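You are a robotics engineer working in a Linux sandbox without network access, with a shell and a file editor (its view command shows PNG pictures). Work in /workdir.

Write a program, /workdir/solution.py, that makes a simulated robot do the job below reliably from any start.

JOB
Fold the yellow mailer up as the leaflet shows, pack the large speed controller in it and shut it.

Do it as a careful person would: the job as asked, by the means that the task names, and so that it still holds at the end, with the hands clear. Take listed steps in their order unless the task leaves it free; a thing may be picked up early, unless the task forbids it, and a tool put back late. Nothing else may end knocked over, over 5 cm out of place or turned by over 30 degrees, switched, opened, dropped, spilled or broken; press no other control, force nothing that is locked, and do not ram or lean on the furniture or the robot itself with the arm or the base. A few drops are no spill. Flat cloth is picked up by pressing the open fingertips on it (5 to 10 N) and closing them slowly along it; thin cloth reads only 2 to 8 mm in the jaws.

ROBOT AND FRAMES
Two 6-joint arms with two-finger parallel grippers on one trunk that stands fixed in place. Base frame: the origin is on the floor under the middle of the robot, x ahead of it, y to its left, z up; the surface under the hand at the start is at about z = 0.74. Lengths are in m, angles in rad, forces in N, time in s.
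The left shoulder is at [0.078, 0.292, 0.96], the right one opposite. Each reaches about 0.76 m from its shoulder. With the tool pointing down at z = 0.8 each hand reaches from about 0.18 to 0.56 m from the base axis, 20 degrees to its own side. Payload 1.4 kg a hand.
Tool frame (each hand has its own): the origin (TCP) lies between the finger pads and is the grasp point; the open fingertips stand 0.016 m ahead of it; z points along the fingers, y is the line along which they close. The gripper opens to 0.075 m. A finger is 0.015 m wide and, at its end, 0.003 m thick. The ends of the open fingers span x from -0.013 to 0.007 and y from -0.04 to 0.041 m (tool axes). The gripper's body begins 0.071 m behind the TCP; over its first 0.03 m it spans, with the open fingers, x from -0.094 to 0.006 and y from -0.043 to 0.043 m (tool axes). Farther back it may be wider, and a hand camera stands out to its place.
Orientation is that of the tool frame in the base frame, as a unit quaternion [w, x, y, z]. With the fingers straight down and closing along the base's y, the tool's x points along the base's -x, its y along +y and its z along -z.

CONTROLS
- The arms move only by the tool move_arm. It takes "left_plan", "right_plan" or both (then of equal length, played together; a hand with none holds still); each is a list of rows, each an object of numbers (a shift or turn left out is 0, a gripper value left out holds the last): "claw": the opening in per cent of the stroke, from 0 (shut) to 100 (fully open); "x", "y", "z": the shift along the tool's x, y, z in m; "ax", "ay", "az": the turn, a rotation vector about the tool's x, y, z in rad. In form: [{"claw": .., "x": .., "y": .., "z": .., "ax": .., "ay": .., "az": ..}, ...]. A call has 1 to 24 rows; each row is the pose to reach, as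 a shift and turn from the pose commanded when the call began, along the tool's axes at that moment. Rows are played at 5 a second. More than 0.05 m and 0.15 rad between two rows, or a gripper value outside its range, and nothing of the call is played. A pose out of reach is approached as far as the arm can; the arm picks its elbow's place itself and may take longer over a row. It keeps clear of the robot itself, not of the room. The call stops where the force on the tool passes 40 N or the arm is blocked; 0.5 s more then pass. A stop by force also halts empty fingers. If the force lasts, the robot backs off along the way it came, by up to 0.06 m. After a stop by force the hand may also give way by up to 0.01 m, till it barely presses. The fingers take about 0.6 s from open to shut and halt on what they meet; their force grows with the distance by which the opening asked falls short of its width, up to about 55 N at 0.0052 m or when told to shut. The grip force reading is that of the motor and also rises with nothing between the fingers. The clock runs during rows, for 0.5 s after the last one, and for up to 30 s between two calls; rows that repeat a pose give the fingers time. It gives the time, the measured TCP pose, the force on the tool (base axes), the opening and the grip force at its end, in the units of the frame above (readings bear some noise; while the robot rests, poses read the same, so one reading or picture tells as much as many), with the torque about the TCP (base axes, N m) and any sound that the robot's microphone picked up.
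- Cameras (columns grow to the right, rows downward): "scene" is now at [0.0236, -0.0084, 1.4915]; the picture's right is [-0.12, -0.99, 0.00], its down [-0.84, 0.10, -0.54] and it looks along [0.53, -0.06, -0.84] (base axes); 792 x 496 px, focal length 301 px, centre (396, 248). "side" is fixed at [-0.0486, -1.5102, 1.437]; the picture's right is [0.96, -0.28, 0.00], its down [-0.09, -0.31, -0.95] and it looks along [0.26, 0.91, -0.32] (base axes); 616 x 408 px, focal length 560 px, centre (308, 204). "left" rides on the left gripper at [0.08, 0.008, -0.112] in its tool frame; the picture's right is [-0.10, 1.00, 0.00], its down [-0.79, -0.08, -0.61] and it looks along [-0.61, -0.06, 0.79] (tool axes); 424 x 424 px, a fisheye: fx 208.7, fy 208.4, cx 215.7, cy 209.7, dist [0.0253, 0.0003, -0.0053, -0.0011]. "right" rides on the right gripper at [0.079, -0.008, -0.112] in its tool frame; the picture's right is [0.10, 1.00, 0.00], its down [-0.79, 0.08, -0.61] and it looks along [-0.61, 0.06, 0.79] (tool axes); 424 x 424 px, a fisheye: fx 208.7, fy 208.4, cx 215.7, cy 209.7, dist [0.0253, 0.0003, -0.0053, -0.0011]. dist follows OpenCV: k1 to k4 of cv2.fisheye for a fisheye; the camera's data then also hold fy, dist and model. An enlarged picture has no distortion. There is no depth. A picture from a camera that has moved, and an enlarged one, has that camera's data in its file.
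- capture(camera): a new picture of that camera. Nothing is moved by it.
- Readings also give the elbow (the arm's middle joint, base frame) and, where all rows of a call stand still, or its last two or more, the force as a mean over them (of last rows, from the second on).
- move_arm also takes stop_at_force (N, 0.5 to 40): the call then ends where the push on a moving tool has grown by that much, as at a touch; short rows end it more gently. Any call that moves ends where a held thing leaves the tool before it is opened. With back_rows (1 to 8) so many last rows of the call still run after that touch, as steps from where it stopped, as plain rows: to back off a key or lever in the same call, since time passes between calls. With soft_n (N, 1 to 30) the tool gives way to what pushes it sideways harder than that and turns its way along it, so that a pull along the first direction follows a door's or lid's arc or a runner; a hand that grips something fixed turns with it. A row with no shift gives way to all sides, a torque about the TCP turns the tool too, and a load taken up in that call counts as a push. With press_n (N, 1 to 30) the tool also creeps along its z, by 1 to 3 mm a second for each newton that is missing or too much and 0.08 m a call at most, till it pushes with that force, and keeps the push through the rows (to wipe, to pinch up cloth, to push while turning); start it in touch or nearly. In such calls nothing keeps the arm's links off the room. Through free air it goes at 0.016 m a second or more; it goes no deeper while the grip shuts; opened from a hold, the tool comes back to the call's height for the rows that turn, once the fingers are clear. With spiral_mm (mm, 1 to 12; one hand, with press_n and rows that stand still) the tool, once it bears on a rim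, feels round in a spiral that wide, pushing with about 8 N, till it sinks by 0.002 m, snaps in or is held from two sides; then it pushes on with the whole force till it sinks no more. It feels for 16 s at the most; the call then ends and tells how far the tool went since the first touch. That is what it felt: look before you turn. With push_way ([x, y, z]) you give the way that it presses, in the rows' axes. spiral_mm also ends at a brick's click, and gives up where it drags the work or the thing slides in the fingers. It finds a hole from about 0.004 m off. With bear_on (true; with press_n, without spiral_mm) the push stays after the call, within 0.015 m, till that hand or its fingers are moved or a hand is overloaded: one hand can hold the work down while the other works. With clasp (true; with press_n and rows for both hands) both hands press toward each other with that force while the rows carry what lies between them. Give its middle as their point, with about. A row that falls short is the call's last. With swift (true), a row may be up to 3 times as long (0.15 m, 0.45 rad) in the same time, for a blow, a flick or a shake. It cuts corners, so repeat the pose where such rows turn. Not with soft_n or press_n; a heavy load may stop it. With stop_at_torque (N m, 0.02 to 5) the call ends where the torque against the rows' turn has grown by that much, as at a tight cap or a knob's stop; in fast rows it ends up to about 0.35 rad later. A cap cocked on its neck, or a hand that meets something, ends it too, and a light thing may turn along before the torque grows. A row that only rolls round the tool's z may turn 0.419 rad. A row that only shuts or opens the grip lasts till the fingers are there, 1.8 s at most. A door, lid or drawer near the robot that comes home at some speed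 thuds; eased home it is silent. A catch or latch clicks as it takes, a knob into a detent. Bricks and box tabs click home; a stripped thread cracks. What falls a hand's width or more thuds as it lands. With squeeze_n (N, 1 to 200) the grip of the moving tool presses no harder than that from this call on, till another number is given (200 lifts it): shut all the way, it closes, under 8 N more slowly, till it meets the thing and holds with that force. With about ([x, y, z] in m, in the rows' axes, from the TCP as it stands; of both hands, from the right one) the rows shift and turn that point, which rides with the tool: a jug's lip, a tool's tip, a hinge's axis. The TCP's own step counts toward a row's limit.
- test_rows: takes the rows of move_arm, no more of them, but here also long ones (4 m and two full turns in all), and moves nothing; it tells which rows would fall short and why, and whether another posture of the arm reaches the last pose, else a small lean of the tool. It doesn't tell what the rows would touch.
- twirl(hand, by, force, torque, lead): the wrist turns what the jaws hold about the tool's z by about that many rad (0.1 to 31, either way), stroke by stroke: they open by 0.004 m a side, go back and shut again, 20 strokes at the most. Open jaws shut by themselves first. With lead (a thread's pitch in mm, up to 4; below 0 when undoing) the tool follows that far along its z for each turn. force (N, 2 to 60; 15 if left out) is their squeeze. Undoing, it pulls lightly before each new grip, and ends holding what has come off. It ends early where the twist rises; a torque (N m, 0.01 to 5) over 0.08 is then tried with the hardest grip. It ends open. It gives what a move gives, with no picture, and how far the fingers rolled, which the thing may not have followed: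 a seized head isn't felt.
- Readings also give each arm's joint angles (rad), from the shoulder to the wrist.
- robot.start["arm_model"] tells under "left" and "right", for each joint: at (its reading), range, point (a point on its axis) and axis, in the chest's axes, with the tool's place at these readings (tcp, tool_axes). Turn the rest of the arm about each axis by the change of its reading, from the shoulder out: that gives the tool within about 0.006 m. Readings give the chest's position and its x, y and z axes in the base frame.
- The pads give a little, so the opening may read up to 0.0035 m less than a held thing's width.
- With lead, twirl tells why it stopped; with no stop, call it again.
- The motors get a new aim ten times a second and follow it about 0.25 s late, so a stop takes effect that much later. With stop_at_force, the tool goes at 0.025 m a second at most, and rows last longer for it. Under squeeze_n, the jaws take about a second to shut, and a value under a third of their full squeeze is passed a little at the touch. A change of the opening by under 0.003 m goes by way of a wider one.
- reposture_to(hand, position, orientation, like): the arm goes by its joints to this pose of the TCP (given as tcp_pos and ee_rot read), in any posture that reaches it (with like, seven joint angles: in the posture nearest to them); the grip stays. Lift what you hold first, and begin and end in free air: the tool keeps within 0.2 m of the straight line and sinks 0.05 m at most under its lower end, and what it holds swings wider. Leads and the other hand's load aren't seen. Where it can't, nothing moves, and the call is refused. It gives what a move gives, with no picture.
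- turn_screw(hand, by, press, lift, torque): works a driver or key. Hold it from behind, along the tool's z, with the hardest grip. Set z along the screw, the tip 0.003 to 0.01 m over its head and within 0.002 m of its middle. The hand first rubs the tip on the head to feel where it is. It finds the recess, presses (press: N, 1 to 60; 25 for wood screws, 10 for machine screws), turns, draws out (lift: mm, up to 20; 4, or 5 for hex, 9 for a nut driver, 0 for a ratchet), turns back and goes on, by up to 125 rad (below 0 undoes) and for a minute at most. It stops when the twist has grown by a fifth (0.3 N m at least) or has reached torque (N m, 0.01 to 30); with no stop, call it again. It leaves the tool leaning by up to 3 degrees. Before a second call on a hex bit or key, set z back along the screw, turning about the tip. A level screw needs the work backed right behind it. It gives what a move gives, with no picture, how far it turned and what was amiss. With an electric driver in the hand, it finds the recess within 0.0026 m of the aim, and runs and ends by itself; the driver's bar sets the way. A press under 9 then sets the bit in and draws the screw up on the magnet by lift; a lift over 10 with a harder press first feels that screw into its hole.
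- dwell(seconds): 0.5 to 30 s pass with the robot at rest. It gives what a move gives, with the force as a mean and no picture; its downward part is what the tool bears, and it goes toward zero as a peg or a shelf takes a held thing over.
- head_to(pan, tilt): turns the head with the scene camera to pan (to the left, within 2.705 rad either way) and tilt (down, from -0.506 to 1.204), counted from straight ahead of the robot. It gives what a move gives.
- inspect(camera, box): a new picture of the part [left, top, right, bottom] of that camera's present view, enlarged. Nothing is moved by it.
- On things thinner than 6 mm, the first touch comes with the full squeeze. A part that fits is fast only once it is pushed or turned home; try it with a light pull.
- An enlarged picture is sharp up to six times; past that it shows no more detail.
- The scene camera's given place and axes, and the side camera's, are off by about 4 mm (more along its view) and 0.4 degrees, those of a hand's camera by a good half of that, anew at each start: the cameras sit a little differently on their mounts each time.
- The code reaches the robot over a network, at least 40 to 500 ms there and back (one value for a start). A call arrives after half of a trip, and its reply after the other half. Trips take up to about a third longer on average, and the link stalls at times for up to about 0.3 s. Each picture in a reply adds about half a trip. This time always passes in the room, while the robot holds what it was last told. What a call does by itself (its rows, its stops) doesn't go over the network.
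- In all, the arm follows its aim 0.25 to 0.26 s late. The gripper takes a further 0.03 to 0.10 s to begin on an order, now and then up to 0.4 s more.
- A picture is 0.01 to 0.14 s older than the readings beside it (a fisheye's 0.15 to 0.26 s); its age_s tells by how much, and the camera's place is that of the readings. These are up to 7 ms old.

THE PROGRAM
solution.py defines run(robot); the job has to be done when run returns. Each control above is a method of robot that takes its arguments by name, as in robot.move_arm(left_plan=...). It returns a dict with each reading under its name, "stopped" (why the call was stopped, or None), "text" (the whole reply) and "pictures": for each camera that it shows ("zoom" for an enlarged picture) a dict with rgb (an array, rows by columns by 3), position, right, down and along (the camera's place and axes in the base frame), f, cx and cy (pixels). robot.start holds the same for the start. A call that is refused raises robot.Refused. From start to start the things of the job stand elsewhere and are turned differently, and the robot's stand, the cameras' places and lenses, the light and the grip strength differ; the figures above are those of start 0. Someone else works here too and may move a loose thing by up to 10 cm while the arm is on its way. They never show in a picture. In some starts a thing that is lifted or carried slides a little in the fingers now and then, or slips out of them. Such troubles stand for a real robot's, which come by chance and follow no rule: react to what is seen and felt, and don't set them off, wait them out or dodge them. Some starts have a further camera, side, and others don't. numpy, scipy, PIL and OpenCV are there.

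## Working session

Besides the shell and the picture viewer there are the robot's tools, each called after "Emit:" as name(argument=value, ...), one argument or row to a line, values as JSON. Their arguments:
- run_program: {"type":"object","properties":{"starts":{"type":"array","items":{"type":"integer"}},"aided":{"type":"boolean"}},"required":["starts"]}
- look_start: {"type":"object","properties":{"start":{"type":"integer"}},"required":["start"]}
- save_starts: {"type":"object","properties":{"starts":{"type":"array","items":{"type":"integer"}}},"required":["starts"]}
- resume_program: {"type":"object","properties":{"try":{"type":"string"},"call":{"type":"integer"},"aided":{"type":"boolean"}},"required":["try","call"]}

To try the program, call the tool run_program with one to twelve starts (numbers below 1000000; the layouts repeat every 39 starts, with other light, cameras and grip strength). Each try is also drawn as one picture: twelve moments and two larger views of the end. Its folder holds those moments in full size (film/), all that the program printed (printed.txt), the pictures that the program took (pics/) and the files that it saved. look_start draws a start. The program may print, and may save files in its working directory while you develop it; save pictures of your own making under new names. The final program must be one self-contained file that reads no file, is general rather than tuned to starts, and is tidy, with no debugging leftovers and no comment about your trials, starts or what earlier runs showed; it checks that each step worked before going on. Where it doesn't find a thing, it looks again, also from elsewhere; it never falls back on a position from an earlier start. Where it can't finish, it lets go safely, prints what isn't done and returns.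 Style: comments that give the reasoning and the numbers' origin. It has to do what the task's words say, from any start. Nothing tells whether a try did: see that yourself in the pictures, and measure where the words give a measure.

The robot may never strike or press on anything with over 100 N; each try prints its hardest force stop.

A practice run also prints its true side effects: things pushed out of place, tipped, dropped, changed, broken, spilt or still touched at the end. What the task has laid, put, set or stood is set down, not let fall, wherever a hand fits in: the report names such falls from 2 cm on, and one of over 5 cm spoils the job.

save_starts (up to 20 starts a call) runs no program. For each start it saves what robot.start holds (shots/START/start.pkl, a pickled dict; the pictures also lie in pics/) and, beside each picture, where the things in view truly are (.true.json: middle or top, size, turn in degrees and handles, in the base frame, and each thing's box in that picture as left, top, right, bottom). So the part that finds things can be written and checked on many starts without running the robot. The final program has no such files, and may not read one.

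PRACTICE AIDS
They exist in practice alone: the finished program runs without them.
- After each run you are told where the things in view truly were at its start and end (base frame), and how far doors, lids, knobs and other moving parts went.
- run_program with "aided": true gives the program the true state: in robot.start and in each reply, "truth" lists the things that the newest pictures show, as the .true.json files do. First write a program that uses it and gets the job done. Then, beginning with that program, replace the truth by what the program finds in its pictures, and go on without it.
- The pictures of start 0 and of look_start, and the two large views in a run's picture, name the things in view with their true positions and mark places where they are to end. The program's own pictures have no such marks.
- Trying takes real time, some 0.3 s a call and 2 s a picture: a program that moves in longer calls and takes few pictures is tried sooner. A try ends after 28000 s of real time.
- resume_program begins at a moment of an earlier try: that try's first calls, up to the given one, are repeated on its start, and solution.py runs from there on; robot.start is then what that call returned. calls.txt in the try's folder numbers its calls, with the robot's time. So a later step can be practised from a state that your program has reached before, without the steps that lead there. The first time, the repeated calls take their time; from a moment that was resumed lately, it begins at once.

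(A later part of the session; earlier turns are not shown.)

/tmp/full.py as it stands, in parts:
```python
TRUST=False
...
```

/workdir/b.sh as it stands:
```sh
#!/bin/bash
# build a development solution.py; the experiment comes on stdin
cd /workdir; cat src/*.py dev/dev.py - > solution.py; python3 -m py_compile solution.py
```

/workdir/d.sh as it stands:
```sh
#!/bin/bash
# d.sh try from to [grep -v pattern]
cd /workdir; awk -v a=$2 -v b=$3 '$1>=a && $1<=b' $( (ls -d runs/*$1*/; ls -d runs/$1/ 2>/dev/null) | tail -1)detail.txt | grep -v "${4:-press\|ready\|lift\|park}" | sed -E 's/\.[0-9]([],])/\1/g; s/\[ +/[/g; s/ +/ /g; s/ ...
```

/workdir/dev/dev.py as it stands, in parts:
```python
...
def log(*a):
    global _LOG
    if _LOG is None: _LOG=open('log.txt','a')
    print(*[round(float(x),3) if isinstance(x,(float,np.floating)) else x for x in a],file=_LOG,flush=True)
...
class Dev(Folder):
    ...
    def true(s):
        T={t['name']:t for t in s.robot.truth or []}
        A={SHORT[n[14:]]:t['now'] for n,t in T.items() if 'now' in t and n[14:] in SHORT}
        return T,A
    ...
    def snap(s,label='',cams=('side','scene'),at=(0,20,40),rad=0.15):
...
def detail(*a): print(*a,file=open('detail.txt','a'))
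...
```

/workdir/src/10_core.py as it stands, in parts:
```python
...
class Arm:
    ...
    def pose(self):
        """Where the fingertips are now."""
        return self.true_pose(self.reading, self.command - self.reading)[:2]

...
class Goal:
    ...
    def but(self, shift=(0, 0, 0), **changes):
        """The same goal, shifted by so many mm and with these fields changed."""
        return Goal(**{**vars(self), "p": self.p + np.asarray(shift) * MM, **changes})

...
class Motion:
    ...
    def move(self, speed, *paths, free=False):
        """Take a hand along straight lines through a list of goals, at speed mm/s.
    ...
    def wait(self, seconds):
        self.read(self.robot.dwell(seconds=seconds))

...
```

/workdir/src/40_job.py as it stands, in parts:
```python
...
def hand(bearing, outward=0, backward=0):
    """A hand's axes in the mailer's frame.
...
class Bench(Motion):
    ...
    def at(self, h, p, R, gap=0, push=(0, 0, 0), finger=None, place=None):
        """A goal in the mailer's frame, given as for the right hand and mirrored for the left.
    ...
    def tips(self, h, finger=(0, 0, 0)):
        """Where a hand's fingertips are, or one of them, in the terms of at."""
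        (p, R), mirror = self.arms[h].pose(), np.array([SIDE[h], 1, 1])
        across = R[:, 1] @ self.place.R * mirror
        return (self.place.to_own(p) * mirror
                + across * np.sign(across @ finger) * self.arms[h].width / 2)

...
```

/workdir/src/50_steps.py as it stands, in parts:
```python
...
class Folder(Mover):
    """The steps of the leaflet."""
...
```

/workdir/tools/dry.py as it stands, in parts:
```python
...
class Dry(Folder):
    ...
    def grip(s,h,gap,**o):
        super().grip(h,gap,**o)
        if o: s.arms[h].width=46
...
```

```bash
cd /workdir && cat dev/dev.py | cut -c1-220; sed -n '/^HALF_OUTLINE/,/^OUTLINE/p' src/20_vision.py; sed -n '314,319p' runs/101_start61/calls.txt | cut -c1-200
```

```text
# ================= development only
import pickle, json, os, time, traceback
np.set_printoptions(precision=1, suppress=True, linewidth=200)
_LOG=None;SEEN_A={};SEEN_P={};CKS={}
import lzma
def log(*a):
    global _LOG
    if _LOG is None: _LOG=open('log.txt','a')
    print(*[round(float(x),3) if isinstance(x,(float,np.floating)) else x for x in a],file=_LOG,flush=True)
SHORT={'front wall':'F','back wall':'B','lid':'lid','tuck flap':'flap'}
for s_ in('left','right'):
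    for a_,b_ in {'outer wall':'O','wall top':'T','inner wall':'I','front ear':'fe','back ear':'be','lid wing':'w'}.items(): SHORT[s_+' '+a_]=s_[0]+b_
class Spy:
    def __init__(s,robot,n=0):
        s.r=robot;s.start=robot.start;s.Refused=robot.Refused;s.n=n;s.truth=robot.start.get('truth');s.clock=0;s.last=None
    def __getattr__(s,name):
        f=getattr(s.r,name)
        def g(**k):
            r=f(**k);s.n+=1
            if r.get('truth'): s.truth=r['truth']
            s.clock=r.get('clock',s.clock)
            if name in('move_arm','dwell'):
                s.last=r
                ex=[l for l in r['text'].split('\n') if not l.startswith(('clock','left_','right_','chest','head','left joints','right joints'))]
                ex=[e[:200 if 'reach' in e else 45 if 'held thing' in e else 90] for e in ex if not e.startswith('stops so far')]
                if ex: log('  !!',s.n,ex)
            return r
        return g
class Dev(Folder):
    rec=None;options={}
    def __init__(s,robot):
        super().__init__(Spy(robot));s.rec=[]
    def save(s,name=None):
        d={k:v for k,v in vars(s).items() if k not in('robot','rec','table')}
        def plain(o):
            if type(o).__module__==Folder.__module__: return ('__obj__',type(o).__name__,plain(vars(o)))
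            if isinstance(o,dict): return {k:plain(v) for k,v in o.items() if k!='rgb'}
            if isinstance(o,list): return [plain(v) for v in o]
            return o
        if s.table and 'table' not in CKS: CKS['table']=plain(s.table)
        CKS[s.robot.n]=pickle.dumps(plain(d))
        if name: log('CHECKPOINT',name,'call',s.robot.n,'t',s.robot.clock)
    @classmethod
    def load(cls,robot,path):
        if isinstance(path,str): n,d=pickle.load(open('/workdir/runs/'+path,'rb'))
        else:
            import glob;n=path[1];C=pickle.loads(lzma.decompress(open('/workdir/runs/%s/cks.pkl'%path[0],'rb').read()));d=pickle.loads(C[n]);d['table']=C.get('table')
        def back(o):
            if isinstance(o,tuple) and len(o)==3 and isinstance(o[0],str) and o[0]=='__obj__':
                x=object.__new__(globals()[o[1]]);vars(x).update(back(o[2]));return x
            if isinstance(o,dict): return {k:back(v) for k,v in o.items()}
            if isinstance(o,list): return [back(v) for v in o]
            return o
        s=object.__new__(cls);vars(s).update(back(d));s.robot=Spy(robot,n);s.rec=[];s.heard=[];s.carrying=False;s.bad_grasps=0
        for a in s.arms.values():
            if not hasattr(a,'stopped'): a.stopped=False
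        return s
    def true(s):
        T={t['name']:t for t in s.robot.truth or []}
        A={SHORT[n[14:]]:t['now'] for n,t in T.items() if 'now' in t and n[14:] in SHORT}
        return T,A
    def more_truth(s,names):
        for n in sorted(names):
            if n not in[LONG[k] for k in s.true()[1]]:
                had=s.robot.truth;u,v=s.scene.project(s.place.to_base(panel_corners(s.folds)[list(PANELS).index(n)].mean(0)))
                s.robot.inspect(camera='scene',box=[int(u-12),int(v-10),int(u+12),int(v+10)]);s.robot.truth=had+s.robot.truth
    def close_up(s,*a):
        s.robot.pic=super().close_up(*a);return s.robot.pic
    def hand_picture(s,h):
        p=super().hand_picture(h)
        if s.arms[h].gap>20: s.keep('hand',p,place=vars(s.controller),box=vars(s.place),folds=s.folds)
        return p
    def keep(s,kind,pic,**k):
        pickle.dump(dict(pic={**vars(pic),'rgb':pic.rgb.astype('u1')},truth=s.true(),**k),open('%s_%04d.pkl'%(kind,s.robot.n),'wb'))
    def find_blank(s):
        super().find_blank();m=s.true()[0].get('yellow mailer')
        if m: s.offset=s.place.origin[:2]-m['centre'][:2]
        log(s.robot.n,'blank %.3f %.3f %.1f'%(s.place.x,s.place.y,s.place.yaw),s.offset*1000 if m else '');s.save()
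    def find_controller(s):
        try: super().find_controller()
        finally: s.keep('ctl',s.robot.pic,place=vars(s.controller) if s.controller else None)
        c=s.true()[0].get('large speed controller');p=s.controller
        log(s.robot.n,'ctl %.3f %.3f %.0f'%(p.x,p.y,p.yaw),(c['centre'],c['yaw'],c['tilt']) if c else '');s.save()
    def lay_out(s,*a):
        if not(RESUME and len(s.arms['right'].sightings)>4): super().lay_out(*a)
    def raise_front(s):
        if s.folds['back']<65: super().raise_front()
    def fold_back(s):
        if s.folds['right back ear']<30: super().fold_back()
    def fold_side(s,h):
        if not(RESUME and s.folds['left outer']>80): super().fold_side(h)
    def fold_ears(s,h):
        if s.folds['right outer']<25: super().fold_ears(h)
    def clear_controller(s,*a):
        if not(s.folds['left wing']>80 and s.controller.near(s.place,60,180)): super().clear_controller(*a)
    def pack(s):
        if s.folds['flap']<20: super().pack()
    def shift(s,st):
        s.shifts=getattr(s,'shifts',0)+1 if getattr(s,'run',0)==RESUME else 1;s.run=RESUME
        if RESUME and(s.shifts==1 and s.folds['front']>10 or s.shifts==2 and s.folds['back']>65 or s.folds['right back ear']>30): return
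        super().shift(st)
    def survey(s):
        if RESUME: return
        super().survey();s.keep('table',s.scene,place=vars(s.place),ctl=vars(s.controller));log('table %.2f %.2f'%(s.table.near,s.table.right),['%.3f %.3f'%(p.x,p.y) for p in s.stations()])
    def see(s,*ch):
        before=dict(place=vars(s.place),folds=dict(s.folds),choices=ch);err=None
        try: super().see(*ch)
        except Failed as e: err=e
        if s.robot.truth: s.more_truth({k for g in ch if g for k in g[0]})
        s.keep('see',s.robot.pic,offset=getattr(s,'offset',0),**before);T,A=s.true();m=T.get('yellow mailer');o=''
        if m:
            tp=Place(*(m['centre'][:2]+s.offset),m['yaw']);o='ERR%s %.1f t%s '%(tp.to_own(s.place.origin)[:2],wrap(s.place.yaw-tp.yaw),m['tilt'])+' '.join('%s:%.0f/%.0f'%(k,s.folds[LONG[k]],v) for k,v in A.items() if abs
            if TRUST:
                if err or not s.place.near(tp,2,1): s.place=tp;s.folds=before['folds']
                s.folds.update({LONG[k]:v for k,v in A.items()});err=None
        log(s.robot.n,'see t%.0f %.3f %.3f %.1f'%(s.robot.clock,s.place.x,s.place.y,s.place.yaw),' '.join('%s=%.0f'%(k,s.folds[n]) for k,n in LONG.items() if abs(s.folds[n]-SEEN_F.get(n,0))>2.5),o);SEEN_F.update({n:v for
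        if err: raise err
    def ensure(s,what,done,step,look,*a):
        def logged():
            log(s.robot.n,'>>',what);s.save()
            try: step()
            except Exception as e: log('  TROUBLE',[f.name for f in traceback.extract_tb(e.__traceback__)[1:-1]],repr(e)[:70]);raise
        super().ensure(what,done,logged,look,*a)
    def calibrate(s,h,n):
        a=s.arms[h];g=s.at(h,(118,0,6),hand(360,35,-8),place=Place(.34,.065,-90));q=s.reach(g)
        super().calibrate(h,n);log(s.robot.n,'cal',h,len(a.sightings),'moved',((a.true_pose(q)[0]-g.p)*1000).round(),'res %.1f'%np.abs([A@a.errors-b for A,b in a.sightings] or 0).max())
    def tell(s,label='',only=None):
        s.save();T,A=s.true();m=T.get('yellow mailer');o=''
        if m and s.place: o='m%s %.0f t%s'%(np.round(s.place.to_own(m['centre'])).astype(int).tolist(),m['yaw']-s.place.yaw,m['tilt'])
        tips=' '.join('%s%s'%(h[0].upper(),np.round(s.place.to_own(a.pose()[0]),1).tolist())+'f%s'%np.round(a.force@s.place.R).astype(int).tolist()+('w%.0f g%.0f'%(a.width,s.robot.last[h+'_grasp_force'] if s.robot.last e
        detail(s.robot.n,label,tips.replace(', ',','),o.replace(', ',','),' '.join(f'{k}={v:.1f}' if abs(v)<5 else f'{k}={v:.0f}' for k,v in sorted(A.items()) if abs(v-SEEN_A.get(k,0))>.8));SEEN_A.update({k:v for k,v in 
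    def snap(s,label='',cams=('side','scene'),at=(0,20,40),rad=0.15):
        p=s.place.to_base(at);ims=[]
        for c in cams:
            if c in HANDS: im=s.robot.capture(camera=c)['pictures'][c]['rgb']
            else:
                if c=='side' and not hasattr(s,'sidecam'): s.sidecam=Picture(s.robot.capture(camera='side')['pictures']['side'])
                cam=s.scene if c=='scene' else s.sidecam
                u,v=cam.project(p);r=rad*cam.focal[0]/((p-cam.p)@cam.R[:,2]);W,H=cam.size
                im=s.robot.inspect(camera=c,box=[int(max(0,u-r)),int(max(0,v-r*.66)),int(min(W,u+r)),int(min(H,v+r*.66))])['pictures']['zoom']['rgb']
            ims.append(cv2.resize(np.asarray(im),None,fx=400/im.shape[0],fy=400/im.shape[0],interpolation=cv2.INTER_AREA))
        im=np.ascontiguousarray((255*(np.hstack(ims)[...,::-1]/255.)**.75).astype('u1'));cv2.putText(im,f'{s.robot.n} {label}',(5,25),0,.9,(255,255,0),2)
        cv2.imwrite(f'snap_{s.robot.n:04d}.jpg',im);s.tell('snap '+str(label))
    def follow(s,tracks,*a,**k):
        super().follow(tracks,*a,**k)
        fr=[f for f in traceback.extract_stack()[:-1] if f.name not in('move','swing','follow','work','settle')][-1]
        s.tell('%s:%d'%(fr.name,fr.lineno)+''.join(' lag%s'%np.round((s.arms[h].pose()[0]-s.arms[h].goal.p)@s.place.R*1000).astype(int) for h in tracks)) if s.place else 0
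    def seen_lid(s):
        v=super().seen_lid();log(s.robot.n,'seen_lid',v,{k:round(x,1) for k,x in s.true()[1].items() if k in('lid','flap','F','B')});return v
def detail(*a): print(*a,file=open('detail.txt','a'))
LONG={'F':'front','B':'back','lid':'lid','flap':'flap',**{h[0]+b:h+' '+a for h in HANDS for a,b in{'outer':'O','top':'T','inner':'I','front ear':'fe','back ear':'be','wing':'w'}.items()}};SEEN_F={};TRUST=True
def run(robot):
    j=Dev.load(robot,RESUME) if RESUME else Dev(robot)
    try: experiment(j);log('DONE')
    except Exception as e: log('EXC',[(f.name,f.lineno) for f in traceback.extract_tb(e.__traceback__)[1:]],repr(e)[:200])
    open('cks.pkl','wb').write(lzma.compress(pickle.dumps(CKS),preset=1))
RESUME=None;ANG={};SKIP=[]
HALF_OUTLINE = [
    (0, -93.7), (5.3, -95), (9.3, -99), (10.7, -104.4), (80, -104.4), (80, -102.8),
    (102.5, -100.8), (126.9, -86.9), (126.9, -58.7), (123.2, -55), (80, -55), (80, -51.5),
    (83.3, -51.5), (89, -52.9), (136.3, -52.9), (136.3, -48.6), (143.1, -48.6), (193.7, -45.7),
    (193.7, -10.5), (196.2, -8.5), (196.2, 8.5), (193.7, 10.5), (193.7, 45.7), (143.1, 48.6),
    (136.3, 48.6), (136.3, 52.9), (89, 52.9), (83.3, 51.5), (80, 51.5), (80, 55), (123.2, 55),
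    (126.9, 58.7), (126.9, 86.9), (102.5, 100.8), (80, 102.8), (80, 104.4), (72.4, 104.4),
    (72.4, 108), (80, 109), (87, 112.3), (94, 117.6), (101.5, 125.8), (109.3, 136.9),
    (115.8, 149.3), (115.8, 182.5), (72.4, 198), (72.4, 204.3), (67.3, 204.3), (67.3, 229.5),
    (65.5, 238), (60.7, 245.3), (53.8, 249.9), (45.2, 251.5)]
OUTLINE = np.array(HALF_OUTLINE + [(-x, y) for x, y in HALF_OUTLINE[:0:-1]], np.float32)
314 762.3 s move_arm
315 763.5 s move_arm
316 765.0 s move_arm
317 766.1 s move_arm
318 767.5 s move_arm
319 769.3 s move_arm
```

```bash
cd /workdir && for s in 78 72 71 63 86 95; do echo $s $(grep -B1 "latch:1712" runs/101_start$s/detail.txt | grep -v "latch\|--" | cut -d' ' -f1 | tr '\n' ' '); done; ./d.sh 101_start78 364 384 xxx; grep -n "def lead" -B3 -A32 src/10_core.py | cut -c1-110
```

```text
78 381 416 442 463
72 350 378 399 425
71 322 364 395 426
63 323 354 391 419 440 461
86 365 401 435 467 488
95 351 391 418 439 460
364 square_wall665 lag[0 20 8] R[94,60,114]f[-1,7,1] m[2,-3,1] B=89 flap=-6 rw=9
366 square_wall667 lag[0 0 1] R[164,87,156]f[-1,-1,-2] m[2,-3,1] B=86 rw=1.4
367 square_wall663 lag[0 0 -1] R[132,-85,63]f[-1,4,-2] m[2,-3,1] 
368 square_wall664 lag[0 0 1] R[62,-85,34]f[3,-1,3] m[2,-3,1] 
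369 square_wall665 lag[-3 0 3] R[59,-53,42]f[2,-5,2] m[2,-3,1] F=93
371 square_wall667 lag[-1 1 1] R[131,-79,67]f[-4,2,-2] m[2,-3,1] F=87
372 raise_side675 lag[1 1 0] R[191,-28,55]f[-1,-4,1]w44 m[2,-3,1] 
373 raise_side677 lag[0 -2 0] R[190,-31,21]f[0,-1,2]w44 m[2,-3,1] 
374 raise_side678 lag[-1 1 0] R[190,-29,20]f[0,-2,0]w44 m[2,-3,1] 
375 raise_side679 lag[6 3 -5] R[168,-26,20]f[1,1,-3]w45 m[2,-3,1] rI=12 rO=2.3 rT=1.7
376 raise_side684 lag[-5 2 7] R[74,-27,118]f[3,-4,1]w44 m[2,-3,1] B=85 rI=18 rO=77 rT=7 rbe=87 rfe=88
377 raise_side686 lag[-1 4 3] R[167,-26,116]f[-1,0,-3]w44 m[2,-3,1] rI=11 rT=1.3 rfe=86
378 step743 lag[1 -2 1] R[161,-21,41]f[2,-3,3] m[2,-3,1] rO=38 rbe=84
379 step744 lag[-4 -4 1] lag[2 -2 1] L[-34,-18,6]f[-1,-1,20] R[66,-21,43]f[3,-1,7]w36 g3 m[2,-3,1] B=86 rI=32 rO=89 rT=81 rbe=104 rfe=89
380 lift101 lag[1 -2 -1] L[-35,-17,84]f[0,-1,-2] R[66,-25,35]f[2,0,4]w35 m[1,-3,1] rO=88 rT=94 rbe=89
381 step752 lag[2 0 -2] L[-164,-26,103]f[2,4,-2] R[66,-25,35]f[2,0,4]w36 g1 m[1,-3,1] 
382 latch712 lag[0 -1 2] R[67,-19,17]f[4,-3,3]w36 g1 m[0,-1,1] 1 t0 rI=51 rO=88 rT=98
133-            weight[:link] += np.sum(moments * J[3:, :link].T, axis=1)
134-        return weight
135-
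136:    def lead(self, q, way, push):
137-        """How far the command must lie from q to overcome friction this way and to push."""
138-        p, R, J, at = self.chain(q)
139-        load = J[:3].T @ push / STIFFNESS
140-        # The robot counts as blocked when some 0.14 m or 0.45 rad off its command.
141-        load /= max(1, np.linalg.norm(J[:3] @ load) / 0.105, np.linalg.norm(J[3:] @ load) / 0.33)
142-        borne = np.abs(load * STIFFNESS - self.weight(p, R, J, at))
143-        return load + way * (np.where(way > 0, *self.trail) + TRAIL_PER_LOAD * borne)
144-
145-    def error_terms(self, q, trail):
146-        """The expected pose at readings q, and how each unknown error would shift it.
147-
148-        Columns are scaled to the size that each error may have: the camera's mount (six
149-        columns, which move the camera alone), the joints' zeros, the arm's foot, the two
150-        long links, and the joints' sag, wind-up and play.
151-        """
152-        p, R, J, at = self.chain(q)
153-        weight = self.weight(p, R, J, at)
154-        play, trail = np.tanh(trail / PLAY_TRAIL), winding(trail)
155-        shift = J @ (SAG * weight + WIND_UP * trail + PLAY * play)
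156-        nil = np.zeros((3, 3))
157-        terms = np.hstack([
158-            np.block([[R * 2.2 * MM, skew(R @ self.mount[0]) @ R * 0.004], [nil, R * 0.004]]),
159-            J * [0.015, 0.015, 0.015, 0.04, 0.04, 0.04],
160-            np.block([[np.eye(3) * 0.01, -skew(p - at[0]) * 0.01], [nil, np.eye(3) * 0.01]]),
161-            np.vstack([np.diff(at[1:4], axis=0).T * 0.005, nil[:, :2]]),
162-            J * weight * SAG * 0.5, J * trail * 0.05, J * play * PLAY * 0.5])
163-        return p + shift[:3], rot(shift[3:]) @ R, terms, J
164-
165-    def true_pose(self, q, trail=np.zeros(6)):
166-        p, R, terms, J = self.error_terms(q, trail)
167-        shift = terms[:, 6:] @ self.errors[6:]
168-        return p + shift[:3], rot(shift[3:]) @ R, J
```

```bash
cd /workdir && cat >> dev/dev.py <<'EOF'
def tab(j,h):
    A=j.true()[1];k=h[0]
    if not all(k+c in A for c in 'OTI'): return '?'
    a=np.radians(np.cumsum([A[k+c] for c in 'OTI']));L=np.array([53,6.8,53.1]);r=j.robot.last
    return 'x%.1f z%.1f O%.1f w%.1f g%.0f h%.0f'%(83.3+L@np.cos(a),L@np.sin(a),A[k+'O'],r[h+'_width']*1000,r[h+'_grasp_force'],j.tips(h)[2])+(' CLICK' if 'click' in j.heard else '')
def _grip(s,h,gap,**k):
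    Folder.grip(s,h,gap,**k)
    if 2<gap<16: detail(s.robot.n,'GRIP',h[0],gap,tab(s,h))
Dev.grip=_grip
EOF
./b.sh <<'EOF'
RESUME=("101_start78",381);TRUST=False
def experiment(j):
    h='right';self=j
    def goal(z, gap, down=0, lean=-2):
        return self.at(h, (85, -19, z), hand(270, lean, -20), gap, -down * Z, finger=X)
    self.move(30, [goal(24, 36, 2, 4), goal(16, 36, 1)]);log(tab(j,h))
    self.move(15, [goal(16, gap) for gap in (31, 26, 22, 18, 14)] + [goal(15, 9, 3).but(gap=14)]);log(tab(j,h))
    for gap in (8.5,12,7,10.5,5,9,13):
        j.grip(h,gap);log(gap,tab(j,h))
        if gap==7: j.snap('7',('scene','right'),(80,0,20),.06)
EOF
```

```text
(no output)
```

Emit:
resume_program(
  try="101_start78",
  call=381,
  aided=true,
)

```text
start 78: the program ran to its end; ended at 873 s after 13 calls; force stops 0; side effects: return box right side is still touched; return box right inner is still touched; picture: runs/102_start78/film.png
truly, at the start (base frame, m): yellow mailer middle [0.349, 0.117, 0.741], turned -29.0 degrees; large speed controller middle [0.391, -0.152, 0.758], turned 13.0 degrees; yellow mailer inside top [0.351, 0.121, 0.743], turned -29.0 degrees; yellow mailer left outer wall middle [0.254, 0.171, 0.741], turned to -0.0 degrees (shut 90.0, open 0.0); yellow mailer left back ear middle [0.298, 0.234, 0.741], turned to 0.0 degrees (shut 90.0, open 0.0); yellow mailer left wall top middle [0.228, 0.186, 0.741], turned to -0.0 degrees (shut 90.0, open 0.0); yellow mailer left inner wall middle [0.202, 0.2, 0.741], turned to -0.0 degrees (shut 90.0, open 0.0); yellow mailer right front ear middle [0.401, 0.0, 0.741], turned to -0.0 degrees (shut 90.0, open 0.0); yellow mailer left front ear middle [0.223, 0.101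, 0.741], turned to -0.0 degrees (shut 90.0, open 0.0); yellow mailer back wall middle [0.388, 0.185, 0.741], turned to -0.0 degrees (shut 90.0, open 0.0); yellow mailer front wall middle [0.311, 0.05, 0.741], turned to 0.0 degrees (shut 90.0, open 0.0); yellow mailer left lid wing middle [0.346, 0.297, 0.741], turned to 0.0 degrees (shut 90.0, open 0.0); yellow mailer lid middle [0.425, 0.252, 0.741], turned to -0.0 degrees (shut 90.0, open 0.0); blue plug middle [0.322, -0.349, 0.746], turned 0.0 degrees; orange plug middle [0.267, -0.349, 0.746], turned 0.0 degrees; yellow mailer right outer wall middle [0.445, 0.063, 0.741], turned to -0.0 degrees (shut 90.0, open 0.0)
truly, at the end (base frame, m): yellow mailer middle [0.397, 0.064, 0.741], turned -87.0 degrees; large speed controller middle [0.575, -0.101, 0.758], turned 11.0 degrees; yellow mailer inside top [0.401, 0.065, 0.743], turned -87.0 degrees; yellow mailer right front ear middle [0.37, -0.017, 0.768], turned to 89.4 degrees (shut 90.0, open 0.0); yellow mailer right inner wall middle [0.4, -0.011, 0.771], turned to 105.2 degrees (shut 90.0, open 0.0); yellow mailer right outer wall middle [0.401, -0.019, 0.768], turned to 89.5 degrees (shut 90.0, open 0.0); yellow mailer right wall top middle [0.4, -0.016, 0.796], turned to 70.7 degrees (shut 90.0, open 0.0); yellow mailer right back ear middle [0.432, -0.014, 0.768], turned to 89.4 degrees (shut 90.0, open 0.0); yellow mailer front wall middle [0.343, 0.062, 0.768], turned to 86.0 degrees (shut 90.0, open 0.0); yellow mailer back wall middle [0.451, 0.067, 0.768], turned to 84.8 degrees (shut 90.0, open 0.0); yellow mailer right lid wing middle [0.462, -0.024, 0.845], turned to 1.4 degrees (shut 90.0, open 0.0); yellow mailer left inner wall middle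 [0.389, 0.233, 0.744], turned to 5.5 degrees (shut 90.0, open 0.0); yellow mailer left lid wing middle [0.453, 0.158, 0.845], turned to 0.0 degrees (shut 90.0, open 0.0); yellow mailer left wall top middle [0.39, 0.204, 0.742], turned to -0.9 degrees (shut 90.0, open 0.0); yellow mailer left front ear middle [0.362, 0.144, 0.768], turned to 86.2 degrees (shut 90.0, open 0.0); yellow mailer left outer wall middle [0.392, 0.174, 0.742], turned to 0.2 degrees (shut 90.0, open 0.0)
truly, parts that move: yellow mailer left outer wall turns from 90 (shut) to 0 (open) degrees: -0 at the start, -1.1 to 1.7 on the way, 0.2 at the end; yellow mailer left back ear turns from 90 (shut) to 0 (open) degrees: 0 at the start, -24.2 to 156.6 on the way, 88.5 at the end; yellow mailer left wall top turns from 90 (shut) to 0 (open) degrees: -0 at the start, -2.6 to 11.7 on the way, -0.9 at the end; yellow mailer left inner wall turns from 90 (shut) to 0 (open) degrees: -0 at the start, -0 to 23.8 on the way, 5.5 at the end; yellow mailer right front ear turns from 90 (shut) to 0 (open) degrees: -0 at the start, -28.5 to 151.8 on the way, 89.4 at the end; yellow mailer left front ear turns from 90 (shut) to 0 (open) degrees: -0 at the start, -28.5 to 153.7 on the way, 86.2 at the end; yellow mailer back wall turns from 90 (shut) to 0 (open) degrees: -0 at the start, -0 to 146.8 on the way, 84.8 at the end; yellow mailer front wall turns from 90 (shut) to 0 (open) degrees: 0 at the start, -0.1 to 147.1 on the way, 86 at the end
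```

```bash
cd /workdir; cat runs/102*/log.txt | cut -c1-150; ls runs/102*/
```

```text
x49.0 z7.7 O88.5 w35.5 g1 h17
  !! 383 ['stopped in row 7 (right hand): the held thing']
x72.0 z2.4 O89.4 w14.2 g0 h16
8.5 x76.9 z2.3 O90.1 w8.8 g19 h16
12 x74.2 z2.3 O89.6 w11.9 g0 h16
7 x77.0 z2.4 O90.4 w8.7 g37 h16
10.5 x72.6 z2.4 O89.5 w13.1 g1 h16
5 x77.0 z2.4 O90.3 w8.5 g38 h16
9 x72.7 z2.5 O89.5 w12.8 g1 h16
13 x73.1 z2.4 O89.5 w12.7 g1 h16
DONE
calls.txt
cks.pkl
detail.txt
film
film.png
log.txt
pics
printed.txt
snap_0390.jpg
solution.py
```

```bash
cd /workdir && ./b.sh <<'EOF'
RESUME=("101_start78",381);TRUST=False
def experiment(j):
    h='right';self=j
    def goal(z, gap, down=0, lean=-2):
        return self.at(h, (85, -19, z), hand(270, lean, -20), gap, -down * Z, finger=X)
    self.move(30, [goal(24, 36, 2, 4), goal(16, 36, 1)]);log(tab(j,h))
    self.move(15, [goal(16, gap) for gap in (31, 26, 22, 18, 14)] + [goal(15, 9, 3).but(gap=14)]);log(tab(j,h))
    for F in (2,4,6,8,11,15,20,12,8,5,3,2,1):
        j.grip(h,0,squeeze_n=F);a=tab(j,h);j.wait(1);log(F,a,'|',tab(j,h))
    j.grip(h,14,squeeze_n=200);log(tab(j,h))
EOF
```

```text
(no output)
```

Emit:
resume_program(
  try="101_start78",
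  call=381,
  aided=true,
)

```text
start 78: the program ran to its end; ended at 895 s after 29 calls; force stops 0; side effects: none; picture: runs/103_start78/film.png
truly, at the start (base frame, m): yellow mailer middle [0.349, 0.117, 0.741], turned -29.0 degrees; large speed controller middle [0.391, -0.152, 0.758], turned 13.0 degrees; yellow mailer inside top [0.351, 0.121, 0.743], turned -29.0 degrees; yellow mailer left outer wall middle [0.254, 0.171, 0.741], turned to -0.0 degrees (shut 90.0, open 0.0); yellow mailer left back ear middle [0.298, 0.234, 0.741], turned to 0.0 degrees (shut 90.0, open 0.0); yellow mailer left wall top middle [0.228, 0.186, 0.741], turned to -0.0 degrees (shut 90.0, open 0.0); yellow mailer left inner wall middle [0.202, 0.2, 0.741], turned to -0.0 degrees (shut 90.0, open 0.0); yellow mailer right front ear middle [0.401, 0.0, 0.741], turned to -0.0 degrees (shut 90.0, open 0.0); yellow mailer left front ear middle [0.223, 0.101, 0.741], turned to -0.0 degrees (shut 90.0, open 0.0); yellow mailer back wall middle [0.388, 0.185, 0.741], turned to -0.0 degrees (shut 90.0, open 0.0); yellow mailer front wall middle [0.311, 0.05, 0.741], turned to 0.0 degrees (shut 90.0, open 0.0); yellow mailer left lid wing middle [0.346, 0.297, 0.741], turned to 0.0 degrees (shut 90.0, open 0.0); yellow mailer lid middle [0.425, 0.252, 0.741], turned to -0.0 degrees (shut 90.0, open 0.0); blue plug middle [0.322, -0.349, 0.746], turned 0.0 degrees; orange plug middle [0.267, -0.349, 0.746], turned 0.0 degrees; yellow mailer right outer wall middle [0.445, 0.063, 0.741], turned to -0.0 degrees (shut 90.0, open 0.0)
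truly, at the end (base frame, m): yellow mailer middle [0.395, 0.065, 0.741], turned -88.0 degrees; large speed controller middle [0.575, -0.101, 0.758], turned 11.0 degrees; yellow mailer inside top [0.399, 0.065, 0.743], turned -88.0 degrees; yellow mailer right front ear middle [0.367, -0.016, 0.768], turned to 89.4 degrees (shut 90.0, open 0.0); yellow mailer right inner wall middle [0.398, -0.011, 0.771], turned to 104.3 degrees (shut 90.0, open 0.0); yellow mailer right outer wall middle [0.398, -0.018, 0.768], turned to 89.6 degrees (shut 90.0, open 0.0); yellow mailer right wall top middle [0.398, -0.015, 0.795], turned to 74.7 degrees (shut 90.0, open 0.0); yellow mailer front wall middle [0.341, 0.063, 0.768], turned to 86.2 degrees (shut 90.0, open 0.0); yellow mailer right lid wing middle [0.457, -0.023, 0.845], turned to 1.3 degrees (shut 90.0, open 0.0); yellow mailer back wall middle [0.448, 0.067, 0.768], turned to 85.6 degrees (shut 90.0, open 0.0); yellow mailer left inner wall middle [0.388, 0.234, 0.745], turned to 5.5 degrees (shut 90.0, open 0.0); yellow mailer left lid wing middle [0.45, 0.159, 0.845], turned to 0.0 degrees (shut 90.0, open 0.0); yellow mailer left wall top middle [0.389, 0.205, 0.742], turned to -1.0 degrees (shut 90.0, open 0.0); yellow mailer left front ear middle [0.36, 0.145, 0.768], turned to 86.5 degrees (shut 90.0, open 0.0); yellow mailer left outer wall middle [0.39, 0.175, 0.742], turned to 0.9 degrees (shut 90.0, open 0.0); yellow mailer lid middle [0.454, 0.068, 0.844], turned to -0.3 degrees (shut 90.0, open 0.0)
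truly, parts that move: yellow mailer left outer wall turns from 90 (shut) to 0 (open) degrees: -0 at the start, -0 to 1.1 on the way, 0.9 at the end; yellow mailer left back ear turns from 90 (shut) to 0 (open) degrees: 0 at the start, 0 to 0 on the way, 0 at the end; yellow mailer left wall top turns from 90 (shut) to 0 (open) degrees: -0 at the start, -1.2 to -0 on the way, -1 at the end; yellow mailer left inner wall turns from 90 (shut) to 0 (open) degrees: -0 at the start, -0 to 5.5 on the way, 5.5 at the end; yellow mailer right front ear turns from 90 (shut) to 0 (open) degrees: -0 at the start, -0 to 89.5 on the way, 89.4 at the end; yellow mailer left front ear turns from 90 (shut) to 0 (open) degrees: -0 at the start, -0 to 86.7 on the way, 86.5 at the end; yellow mailer back wall turns from 90 (shut) to 0 (open) degrees: -0 at the start, -0 to 85.9 on the way, 85.6 at the end; yellow mailer front wall turns from 90 (shut) to 0 (open) degrees: 0 at the start, 0 to 86.3 on the way, 86.2 at the end
```

```bash
cd /workdir; cat runs/103*/log.txt | cut -c1-150
```

```text
x48.7 z7.9 O88.5 w35.5 g1 h18
x69.2 z2.5 O89.1 w14.7 g6 h18
2 x69.3 z2.5 O89.1 w14.7 g6 h18 | x69.3 z2.5 O89.1 w14.7 g5 h18
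4 x69.3 z2.5 O89.1 w14.7 g6 h18 | x69.3 z2.5 O89.1 w14.7 g6 h18
6 x69.3 z2.5 O89.1 w14.7 g6 h18 | x69.4 z2.5 O89.1 w14.7 g6 h18
8 x69.3 z2.5 O89.1 w14.7 g6 h18 | x69.3 z2.5 O89.1 w14.7 g6 h18
11 x77.0 z1.9 O89.9 w8.6 g34 h17 | x77.0 z1.9 O89.9 w8.6 g34 h17
15 x77.0 z1.9 O89.9 w8.6 g34 h17 | x77.0 z1.9 O89.9 w8.6 g34 h17
20 x77.0 z1.9 O89.9 w8.6 g34 h17 | x77.0 z1.9 O89.9 w8.6 g34 h17
12 x77.0 z1.9 O89.9 w8.6 g34 h17 | x77.0 z1.9 O89.9 w8.6 g34 h17
8 x77.0 z1.9 O89.9 w8.6 g34 h17 | x77.0 z1.9 O90.0 w8.6 g34 h18
5 x77.0 z1.9 O90.0 w8.6 g34 h18 | x77.0 z1.9 O90.0 w8.6 g34 h18
3 x77.0 z1.9 O90.0 w8.6 g34 h18 | x77.0 z1.9 O90.0 w8.6 g34 h18
2 x77.0 z1.9 O90.0 w8.6 g34 h18 | x77.0 z1.9 O90.0 w8.6 g34 h18
1 x77.0 z1.9 O90.0 w8.6 g34 h18 | x77.0 z1.9 O90.0 w8.6 g34 h18
x75.8 z1.8 O89.6 w13.6 g0 h18
DONE
```

```bash
cd /workdir && sed -n '/def latch/,/def fold_side/p' old/src_097/50_steps.py | head -24; ./b.sh <<'EOF'
RESUME=("101_start78",381);TRUST=False
def experiment(j):
    h='right';self=j
    def goal(z, gap, down=0, lean=-2):
        return self.at(h, (85, -19, z), hand(270, lean, -20), gap, -down * Z, finger=X)
    def B(): A=j.true();return 'B%.1f F%.1f t%s'%(A[1].get('B',0),A[1].get('F',0),A[0]['yellow mailer']['tilt']),j.tips(h).round(),j.arms[h].force.round()
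    self.move(30, [goal(24, 36, 2, 4), goal(16, 36, 1)]);log(tab(j,h))
    self.move(15, [goal(16, gap) for gap in (31, 26, 22, 18, 14)] + [goal(16, 9, 0).but(gap=14)]);log(tab(j,h),B())
    j.grip(h,8.5);log(tab(j,h),B())
    for F in (5,10,15,20,25,30):
        j.move(15,goal(16,8.5,F));log(F,tab(j,h),B())
    j.grip(h,12);log(tab(j,h),B())
    j.move(15,goal(16,20,0));log(tab(j,h),B())
EOF
```

```text
    def latch(self, h):
        """Pinch the inner wall against the outer, and draw it down till its tab clicks home."""
        def goal(z, gap, down=0, lean=-2):
            return self.at(h, (85, -19, z), hand(270, lean, -20), gap, -down * Z, finger=X)
        self.heard = []
        self.move(30, [goal(24, 36, 2, 4), goal(16, 36, 1)])
        self.move(15, [goal(16, gap) for gap in (31, 26, 22, 18, 15, 13)]
                  + [goal(15, 9, 3), goal(12, 9, 7), goal(8, 9, 10)])
        # A wall that has not latched springs open, and would cling between half-open fingers.
        gap, aside = (30, 0) if "click" in self.heard else (STROKE, 8)
        free = self.at(h, (self.tips(h)[0], -19, 10), hand(270, 0, -20), 15)
        self.move(60, free)
        self.move(20, self.beside(free, aside * X).but(gap=gap))
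        self.move(60, self.beside(free, (aside, 0, 75)).but(gap=gap))
        self.move(120, self.beside(free, (130, -20, 100)).but(gap=gap))

    def fold_side(self, h):
```

Emit:
resume_program(
  try="101_start78",
  call=381,
  aided=true,
)

```text
start 78: the program ran to its end; ended at 874 s after 12 calls; force stops 1, the hardest at 40 N; side effects: return box is still touched; return box right side is still touched; return box right inner is still touched; picture: runs/104_start78/film.png
truly, at the start (base frame, m): yellow mailer middle [0.349, 0.117, 0.741], turned -29.0 degrees; large speed controller middle [0.391, -0.152, 0.758], turned 13.0 degrees; yellow mailer inside top [0.351, 0.121, 0.743], turned -29.0 degrees; yellow mailer left outer wall middle [0.254, 0.171, 0.741], turned to -0.0 degrees (shut 90.0, open 0.0); yellow mailer left back ear middle [0.298, 0.234, 0.741], turned to 0.0 degrees (shut 90.0, open 0.0); yellow mailer left wall top middle [0.228, 0.186, 0.741], turned to -0.0 degrees (shut 90.0, open 0.0); yellow mailer left inner wall middle [0.202, 0.2, 0.741], turned to -0.0 degrees (shut 90.0, open 0.0); yellow mailer right front ear middle [0.401, 0.0, 0.741], turned to -0.0 degrees (shut 90.0, open 0.0); yellow mailer left front ear middle [0.223, 0.101, 0.741], turned to -0.0 degrees (shut 90.0, open 0.0); yellow mailer back wall middle [0.388, 0.185, 0.741], turned to -0.0 degrees (shut 90.0, open 0.0); yellow mailer front wall middle [0.311, 0.05, 0.741], turned to 0.0 degrees (shut 90.0, open 0.0); yellow mailer left lid wing middle [0.346, 0.297, 0.741], turned to 0.0 degrees (shut 90.0, open 0.0); yellow mailer lid middle [0.425, 0.252, 0.741], turned to -0.0 degrees (shut 90.0, open 0.0); blue plug middle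 [0.322, -0.349, 0.746], turned 0.0 degrees; orange plug middle [0.267, -0.349, 0.746], turned 0.0 degrees; yellow mailer right outer wall middle [0.445, 0.063, 0.741], turned to -0.0 degrees (shut 90.0, open 0.0)
truly, at the end (base frame, m): yellow mailer middle [0.387, 0.059, 0.741], turned -87.0 degrees; large speed controller middle [0.575, -0.101, 0.758], turned 11.0 degrees; yellow mailer inside top [0.391, 0.059, 0.743], turned -87.0 degrees; yellow mailer right front ear middle [0.361, -0.023, 0.768], turned to 89.5 degrees (shut 90.0, open 0.0); yellow mailer right outer wall middle [0.392, -0.025, 0.768], turned to 89.7 degrees (shut 90.0, open 0.0); yellow mailer right inner wall middle [0.391, -0.017, 0.771], turned to 107.7 degrees (shut 90.0, open 0.0); yellow mailer right wall top middle [0.392, -0.021, 0.796], turned to 69.8 degrees (shut 90.0, open 0.0); yellow mailer front wall middle [0.334, 0.055, 0.768], turned to 86.1 degrees (shut 90.0, open 0.0); yellow mailer left inner wall middle [0.377, 0.227, 0.745], turned to 5.5 degrees (shut 90.0, open 0.0); yellow mailer back wall middle [0.44, 0.062, 0.768], turned to 85.5 degrees (shut 90.0, open 0.0); yellow mailer left lid wing middle [0.44, 0.153, 0.845], turned to 0.0 degrees (shut 90.0, open 0.0); yellow mailer left wall top middle [0.378, 0.198, 0.742], turned to -0.9 degrees (shut 90.0, open 0.0); yellow mailer right lid wing middle [0.451, -0.029, 0.845], turned to 1.3 degrees (shut 90.0, open 0.0); yellow mailer left front ear middle [0.351, 0.138, 0.768], turned to 86.1 degrees (shut 90.0, open 0.0); yellow mailer left outer wall middle [0.38, 0.169, 0.742], turned to 0.7 degrees (shut 90.0, open 0.0); yellow mailer left back ear middle [0.413, 0.141, 0.768], turned to 88.0 degrees (shut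 90.0, open 0.0)
truly, parts that move: yellow mailer left outer wall turns from 90 (shut) to 0 (open) degrees: -0 at the start, -0 to 0.7 on the way, 0.7 at the end; yellow mailer left back ear turns from 90 (shut) to 0 (open) degrees: 0 at the start, 0 to 88 on the way, 88 at the end; yellow mailer left wall top turns from 90 (shut) to 0 (open) degrees: -0 at the start, -1.2 to -0 on the way, -0.9 at the end; yellow mailer left inner wall turns from 90 (shut) to 0 (open) degrees: -0 at the start, -0 to 5.5 on the way, 5.5 at the end; yellow mailer right front ear turns from 90 (shut) to 0 (open) degrees: -0 at the start, -0 to 89.8 on the way, 89.5 at the end; yellow mailer left front ear turns from 90 (shut) to 0 (open) degrees: -0 at the start, -0 to 86.7 on the way, 86.1 at the end; yellow mailer back wall turns from 90 (shut) to 0 (open) degrees: -0 at the start, -0 to 85.9 on the way, 85.5 at the end; yellow mailer front wall turns from 90 (shut) to 0 (open) degrees: 0 at the start, 0 to 86.3 on the way, 86.1 at the end
```

```bash
cd /workdir; cat runs/104*/log.txt | sed 's/array//g' | cut -c1-150
```

```text
x48.9 z7.8 O88.5 w35.5 g1 h17
  !! 383 ['stopped in row 8 (right hand): the held thing']
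x71.3 z2.5 O89.3 w13.8 g1 h19 ('B85.5 F86.2 t0', ([ 74., -19.,  19.]), ([ 2.,  3., -2.]))
x77.1 z2.4 O90.0 w8.6 g26 h20 ('B85.5 F86.2 t0', ([ 74., -18.,  20.]), ([ 3.,  3., -1.]))
5 x76.9 z2.3 O90.2 w8.6 g26 h19 ('B85.5 F86.2 t0', ([ 74., -21.,  19.]), ([-0.,  1.,  8.]))
10 x77.0 z2.3 O90.2 w8.6 g26 h18 ('B85.5 F86.2 t0', ([ 74., -22.,  18.]), ([-2., -2., 11.]))
15 x77.0 z2.3 O90.2 w8.6 g27 h19 ('B85.5 F86.2 t0', ([ 73., -22.,  19.]), ([-3.,  0., 14.]))
20 x77.0 z2.3 O90.3 w8.7 g27 h19 ('B85.5 F86.2 t0', ([ 72., -22.,  19.]), ([-3.,  1., 18.]))
25 x76.9 z2.2 O90.4 w8.7 g26 h17 ('B85.5 F86.2 t0', ([ 73., -24.,  17.]), ([ 2.,  4., 23.]))
30 x77.0 z2.2 O90.3 w8.7 g26 h17 ('B85.5 F86.2 t0', ([ 73., -24.,  17.]), ([ 1.,  3., 20.]))
  !! 393 ['stopped in row 1 (right hand): the force on the tool passed its limit at 40 N (the reading']
EXC [('experiment', 2196), ('_grip', 2182), ('grip', 306), ('play', 399)] Failed('stopped in row 1 (right hand): the force on the tool passed its limi
```

```bash
cd /workdir && ./b.sh <<'EOF'
RESUME=("101_start78",381);TRUST=False
def experiment(j):
    h='right';self=j
    def goal(z, gap, down=0, lean=-2):
        return self.at(h, (85, -19, z), hand(270, lean, -20), gap, -down * Z, finger=X)
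    def B(): A=j.true();R=j.place.R.T@j.arms[h].pose()[1];return 'B%.1f t%s lean%.1f'%(A[1].get('B',0),A[0]['yellow mailer']['tilt'],-np.degrees(R[0,2])),j.tips(h).round(),j.arms[h].force.round()
    self.move(30, [goal(24, 36, 2, 4), goal(16, 36, 1)]);log(tab(j,h))
    self.move(15, [goal(16, gap) for gap in (31, 26, 22, 18, 14)] + [goal(15, 9, 3).but(gap=14)]);log(tab(j,h),B())
    for lean in (-4,-6,-8,-10,-12,-14,-16,-18,-12,-8,-4):
        j.move(15,self.at(h, (85-38*np.tan(np.radians(lean+2)), -19, 15), hand(270, lean, -20), 14, -5 * Z, finger=X));log(lean,tab(j,h),B())
    j.move(15,goal(16,20,0));log(tab(j,h),B())
EOF
```

```text
(no output)
```

Emit:
resume_program(
  try="101_start78",
  call=381,
  aided=true,
)

```text
start 78: the program ran to its end; ended at 889 s after 18 calls; force stops 0; side effects: return box right side is still touched; picture: runs/105_start78/film.png
truly, at the start (base frame, m): yellow mailer middle [0.349, 0.117, 0.741], turned -29.0 degrees; large speed controller middle [0.391, -0.152, 0.758], turned 13.0 degrees; yellow mailer inside top [0.351, 0.121, 0.743], turned -29.0 degrees; yellow mailer left outer wall middle [0.254, 0.171, 0.741], turned to -0.0 degrees (shut 90.0, open 0.0); yellow mailer left back ear middle [0.298, 0.234, 0.741], turned to 0.0 degrees (shut 90.0, open 0.0); yellow mailer left wall top middle [0.228, 0.186, 0.741], turned to -0.0 degrees (shut 90.0, open 0.0); yellow mailer left inner wall middle [0.202, 0.2, 0.741], turned to -0.0 degrees (shut 90.0, open 0.0); yellow mailer right front ear middle [0.401, 0.0, 0.741], turned to -0.0 degrees (shut 90.0, open 0.0); yellow mailer left front ear middle [0.223, 0.101, 0.741], turned to -0.0 degrees (shut 90.0, open 0.0); yellow mailer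 back wall middle [0.388, 0.185, 0.741], turned to -0.0 degrees (shut 90.0, open 0.0); yellow mailer front wall middle [0.311, 0.05, 0.741], turned to 0.0 degrees (shut 90.0, open 0.0); yellow mailer left lid wing middle [0.346, 0.297, 0.741], turned to 0.0 degrees (shut 90.0, open 0.0); yellow mailer lid middle [0.425, 0.252, 0.741], turned to -0.0 degrees (shut 90.0, open 0.0); blue plug middle [0.322, -0.349, 0.746], turned 0.0 degrees; orange plug middle [0.267, -0.349, 0.746], turned 0.0 degrees; yellow mailer right outer wall middle [0.445, 0.063, 0.741], turned to -0.0 degrees (shut 90.0, open 0.0)
truly, at the end (base frame, m): yellow mailer middle [0.395, 0.066, 0.741], turned -87.0 degrees; large speed controller middle [0.575, -0.101, 0.758], turned 11.0 degrees; yellow mailer inside top [0.399, 0.066, 0.743], turned -87.0 degrees; yellow mailer right front ear middle [0.367, -0.015, 0.768], turned to 89.4 degrees (shut 90.0, open 0.0); yellow mailer right inner wall middle [0.398, -0.01, 0.77], turned to 95.8 degrees (shut 90.0, open 0.0); yellow mailer right outer wall middle [0.399, -0.017, 0.768], turned to 89.5 degrees (shut 90.0, open 0.0); yellow mailer right wall top middle [0.398, -0.014, 0.795], turned to 83.4 degrees (shut 90.0, open 0.0); yellow mailer front wall middle [0.341, 0.064, 0.768], turned to 86.1 degrees (shut 90.0, open 0.0); yellow mailer back wall middle [0.448, 0.069, 0.768], turned to 85.2 degrees (shut 90.0, open 0.0); yellow mailer right lid wing middle [0.459, -0.022, 0.845], turned to 1.3 degrees (shut 90.0, open 0.0); yellow mailer left inner wall middle [0.387, 0.235, 0.744], turned to 5.7 degrees (shut 90.0, open 0.0); yellow mailer left lid wing middle [0.451, 0.16, 0.845], turned to 0.0 degrees (shut 90.0, open 0.0); yellow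 mailer left wall top middle [0.388, 0.206, 0.742], turned to -0.7 degrees (shut 90.0, open 0.0); yellow mailer left front ear middle [0.36, 0.146, 0.768], turned to 86.3 degrees (shut 90.0, open 0.0); yellow mailer left outer wall middle [0.389, 0.176, 0.742], turned to 0.3 degrees (shut 90.0, open 0.0); yellow mailer lid middle [0.455, 0.069, 0.844], turned to -0.3 degrees (shut 90.0, open 0.0)
truly, parts that move: yellow mailer left outer wall turns from 90 (shut) to 0 (open) degrees: -0 at the start, -0 to 1.4 on the way, 0.3 at the end; yellow mailer left back ear turns from 90 (shut) to 0 (open) degrees: 0 at the start, 0 to 88.2 on the way, 88.2 at the end; yellow mailer left wall top turns from 90 (shut) to 0 (open) degrees: -0 at the start, -1.2 to -0 on the way, -0.7 at the end; yellow mailer left inner wall turns from 90 (shut) to 0 (open) degrees: -0 at the start, -0 to 5.7 on the way, 5.7 at the end; yellow mailer right front ear turns from 90 (shut) to 0 (open) degrees: -0 at the start, -0 to 90 on the way, 89.4 at the end; yellow mailer left front ear turns from 90 (shut) to 0 (open) degrees: -0 at the start, -0 to 86.7 on the way, 86.3 at the end; yellow mailer back wall turns from 90 (shut) to 0 (open) degrees: -0 at the start, -0 to 85.9 on the way, 85.2 at the end; yellow mailer front wall turns from 90 (shut) to 0 (open) degrees: 0 at the start, 0 to 86.3 on the way, 86.1 at the end
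```

```bash
cd /workdir; cat runs/105*/log.txt | sed 's/array//g; s/\.,/,/g; s/  */ /g' | cut -c1-150
```

```text
x49.0 z7.7 O88.5 w35.5 g1 h17
x71.9 z2.4 O89.4 w13.8 g0 h16 ('B85.3 t0 lean-1.1', ([ 79, -22, 16.]), ([ 1, 3, -1.]))
-4 x71.9 z2.4 O90.3 w14.5 g3 h14 ('B85.3 t0 lean-3.6', ([ 79, -23, 14.]), ([-3, -4, 6.]))
 !! 385 ['stopped in row 5 (right hand): the held thing']
-6 x75.0 z2.2 O90.4 w14.0 g2 h13 ('B85.2 t0 lean-5.6', ([ 80, -23, 13.]), ([ 0, -2, 4.]))
-8 x75.1 z2.2 O90.5 w14.3 g5 h12 ('B85.2 t0 lean-6.9', ([ 81, -24, 12.]), ([-2, -4, 5.]))
-10 x76.9 z1.7 O90.5 w14.3 g5 h11 ('B85.2 t0 lean-8.9', ([ 82, -24, 11.]), ([-1, -4, 6.]))
-12 x77.0 z1.1 O90.5 w15.0 g10 h11 ('B85.2 t0 lean-10.6', ([ 82, -25, 11.]), ([-2, -6, 5.]))
 !! 391 ['heard: click']
-14 x77.0 z1.1 O90.5 w15.9 g13 h10 CLICK ('B85.2 t0 lean-11.7', ([ 80, -27, 10.]), ([-4, -6, 5.]))
-16 x77.0 z1.0 O90.5 w16.2 g17 h12 CLICK ('B85.2 t0 lean-12.6', ([ 78, -26, 12.]), ([-2, -5, 6.]))
-18 x77.0 z0.9 O90.5 w16.3 g22 h14 CLICK ('B85.2 t1 lean-13.9', ([ 76, -26, 14.]), ([-2, -6, 7.]))
 !! 394 ['stopped in row 7 (right hand): the held thing']
-12 x75.8 z1.3 O89.6 w14.5 g0 h19 CLICK ('B85.2 t0 lean-7.5', ([ 71, -24, 19.]), ([-1, 2, 2.]))
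-8 x76.8 z0.7 O89.5 w14.5 g1 h7 CLICK ('B85.2 t0 lean-7.4', ([ 81, -27, 7.]), ([ 2, 4, -1.]))
-4 x76.2 z0.7 O89.5 w14.4 g1 h6 CLICK ('B85.2 t0 lean-4.4', ([ 82, -28, 6.]), ([ 3, 4, -1.]))
x75.8 z0.8 O89.5 w20.0 g0 h18 CLICK ('B85.2 t0 lean-1.6', ([ 72, -19, 18.]), ([ 2, 3, -2.]))
DONE
```

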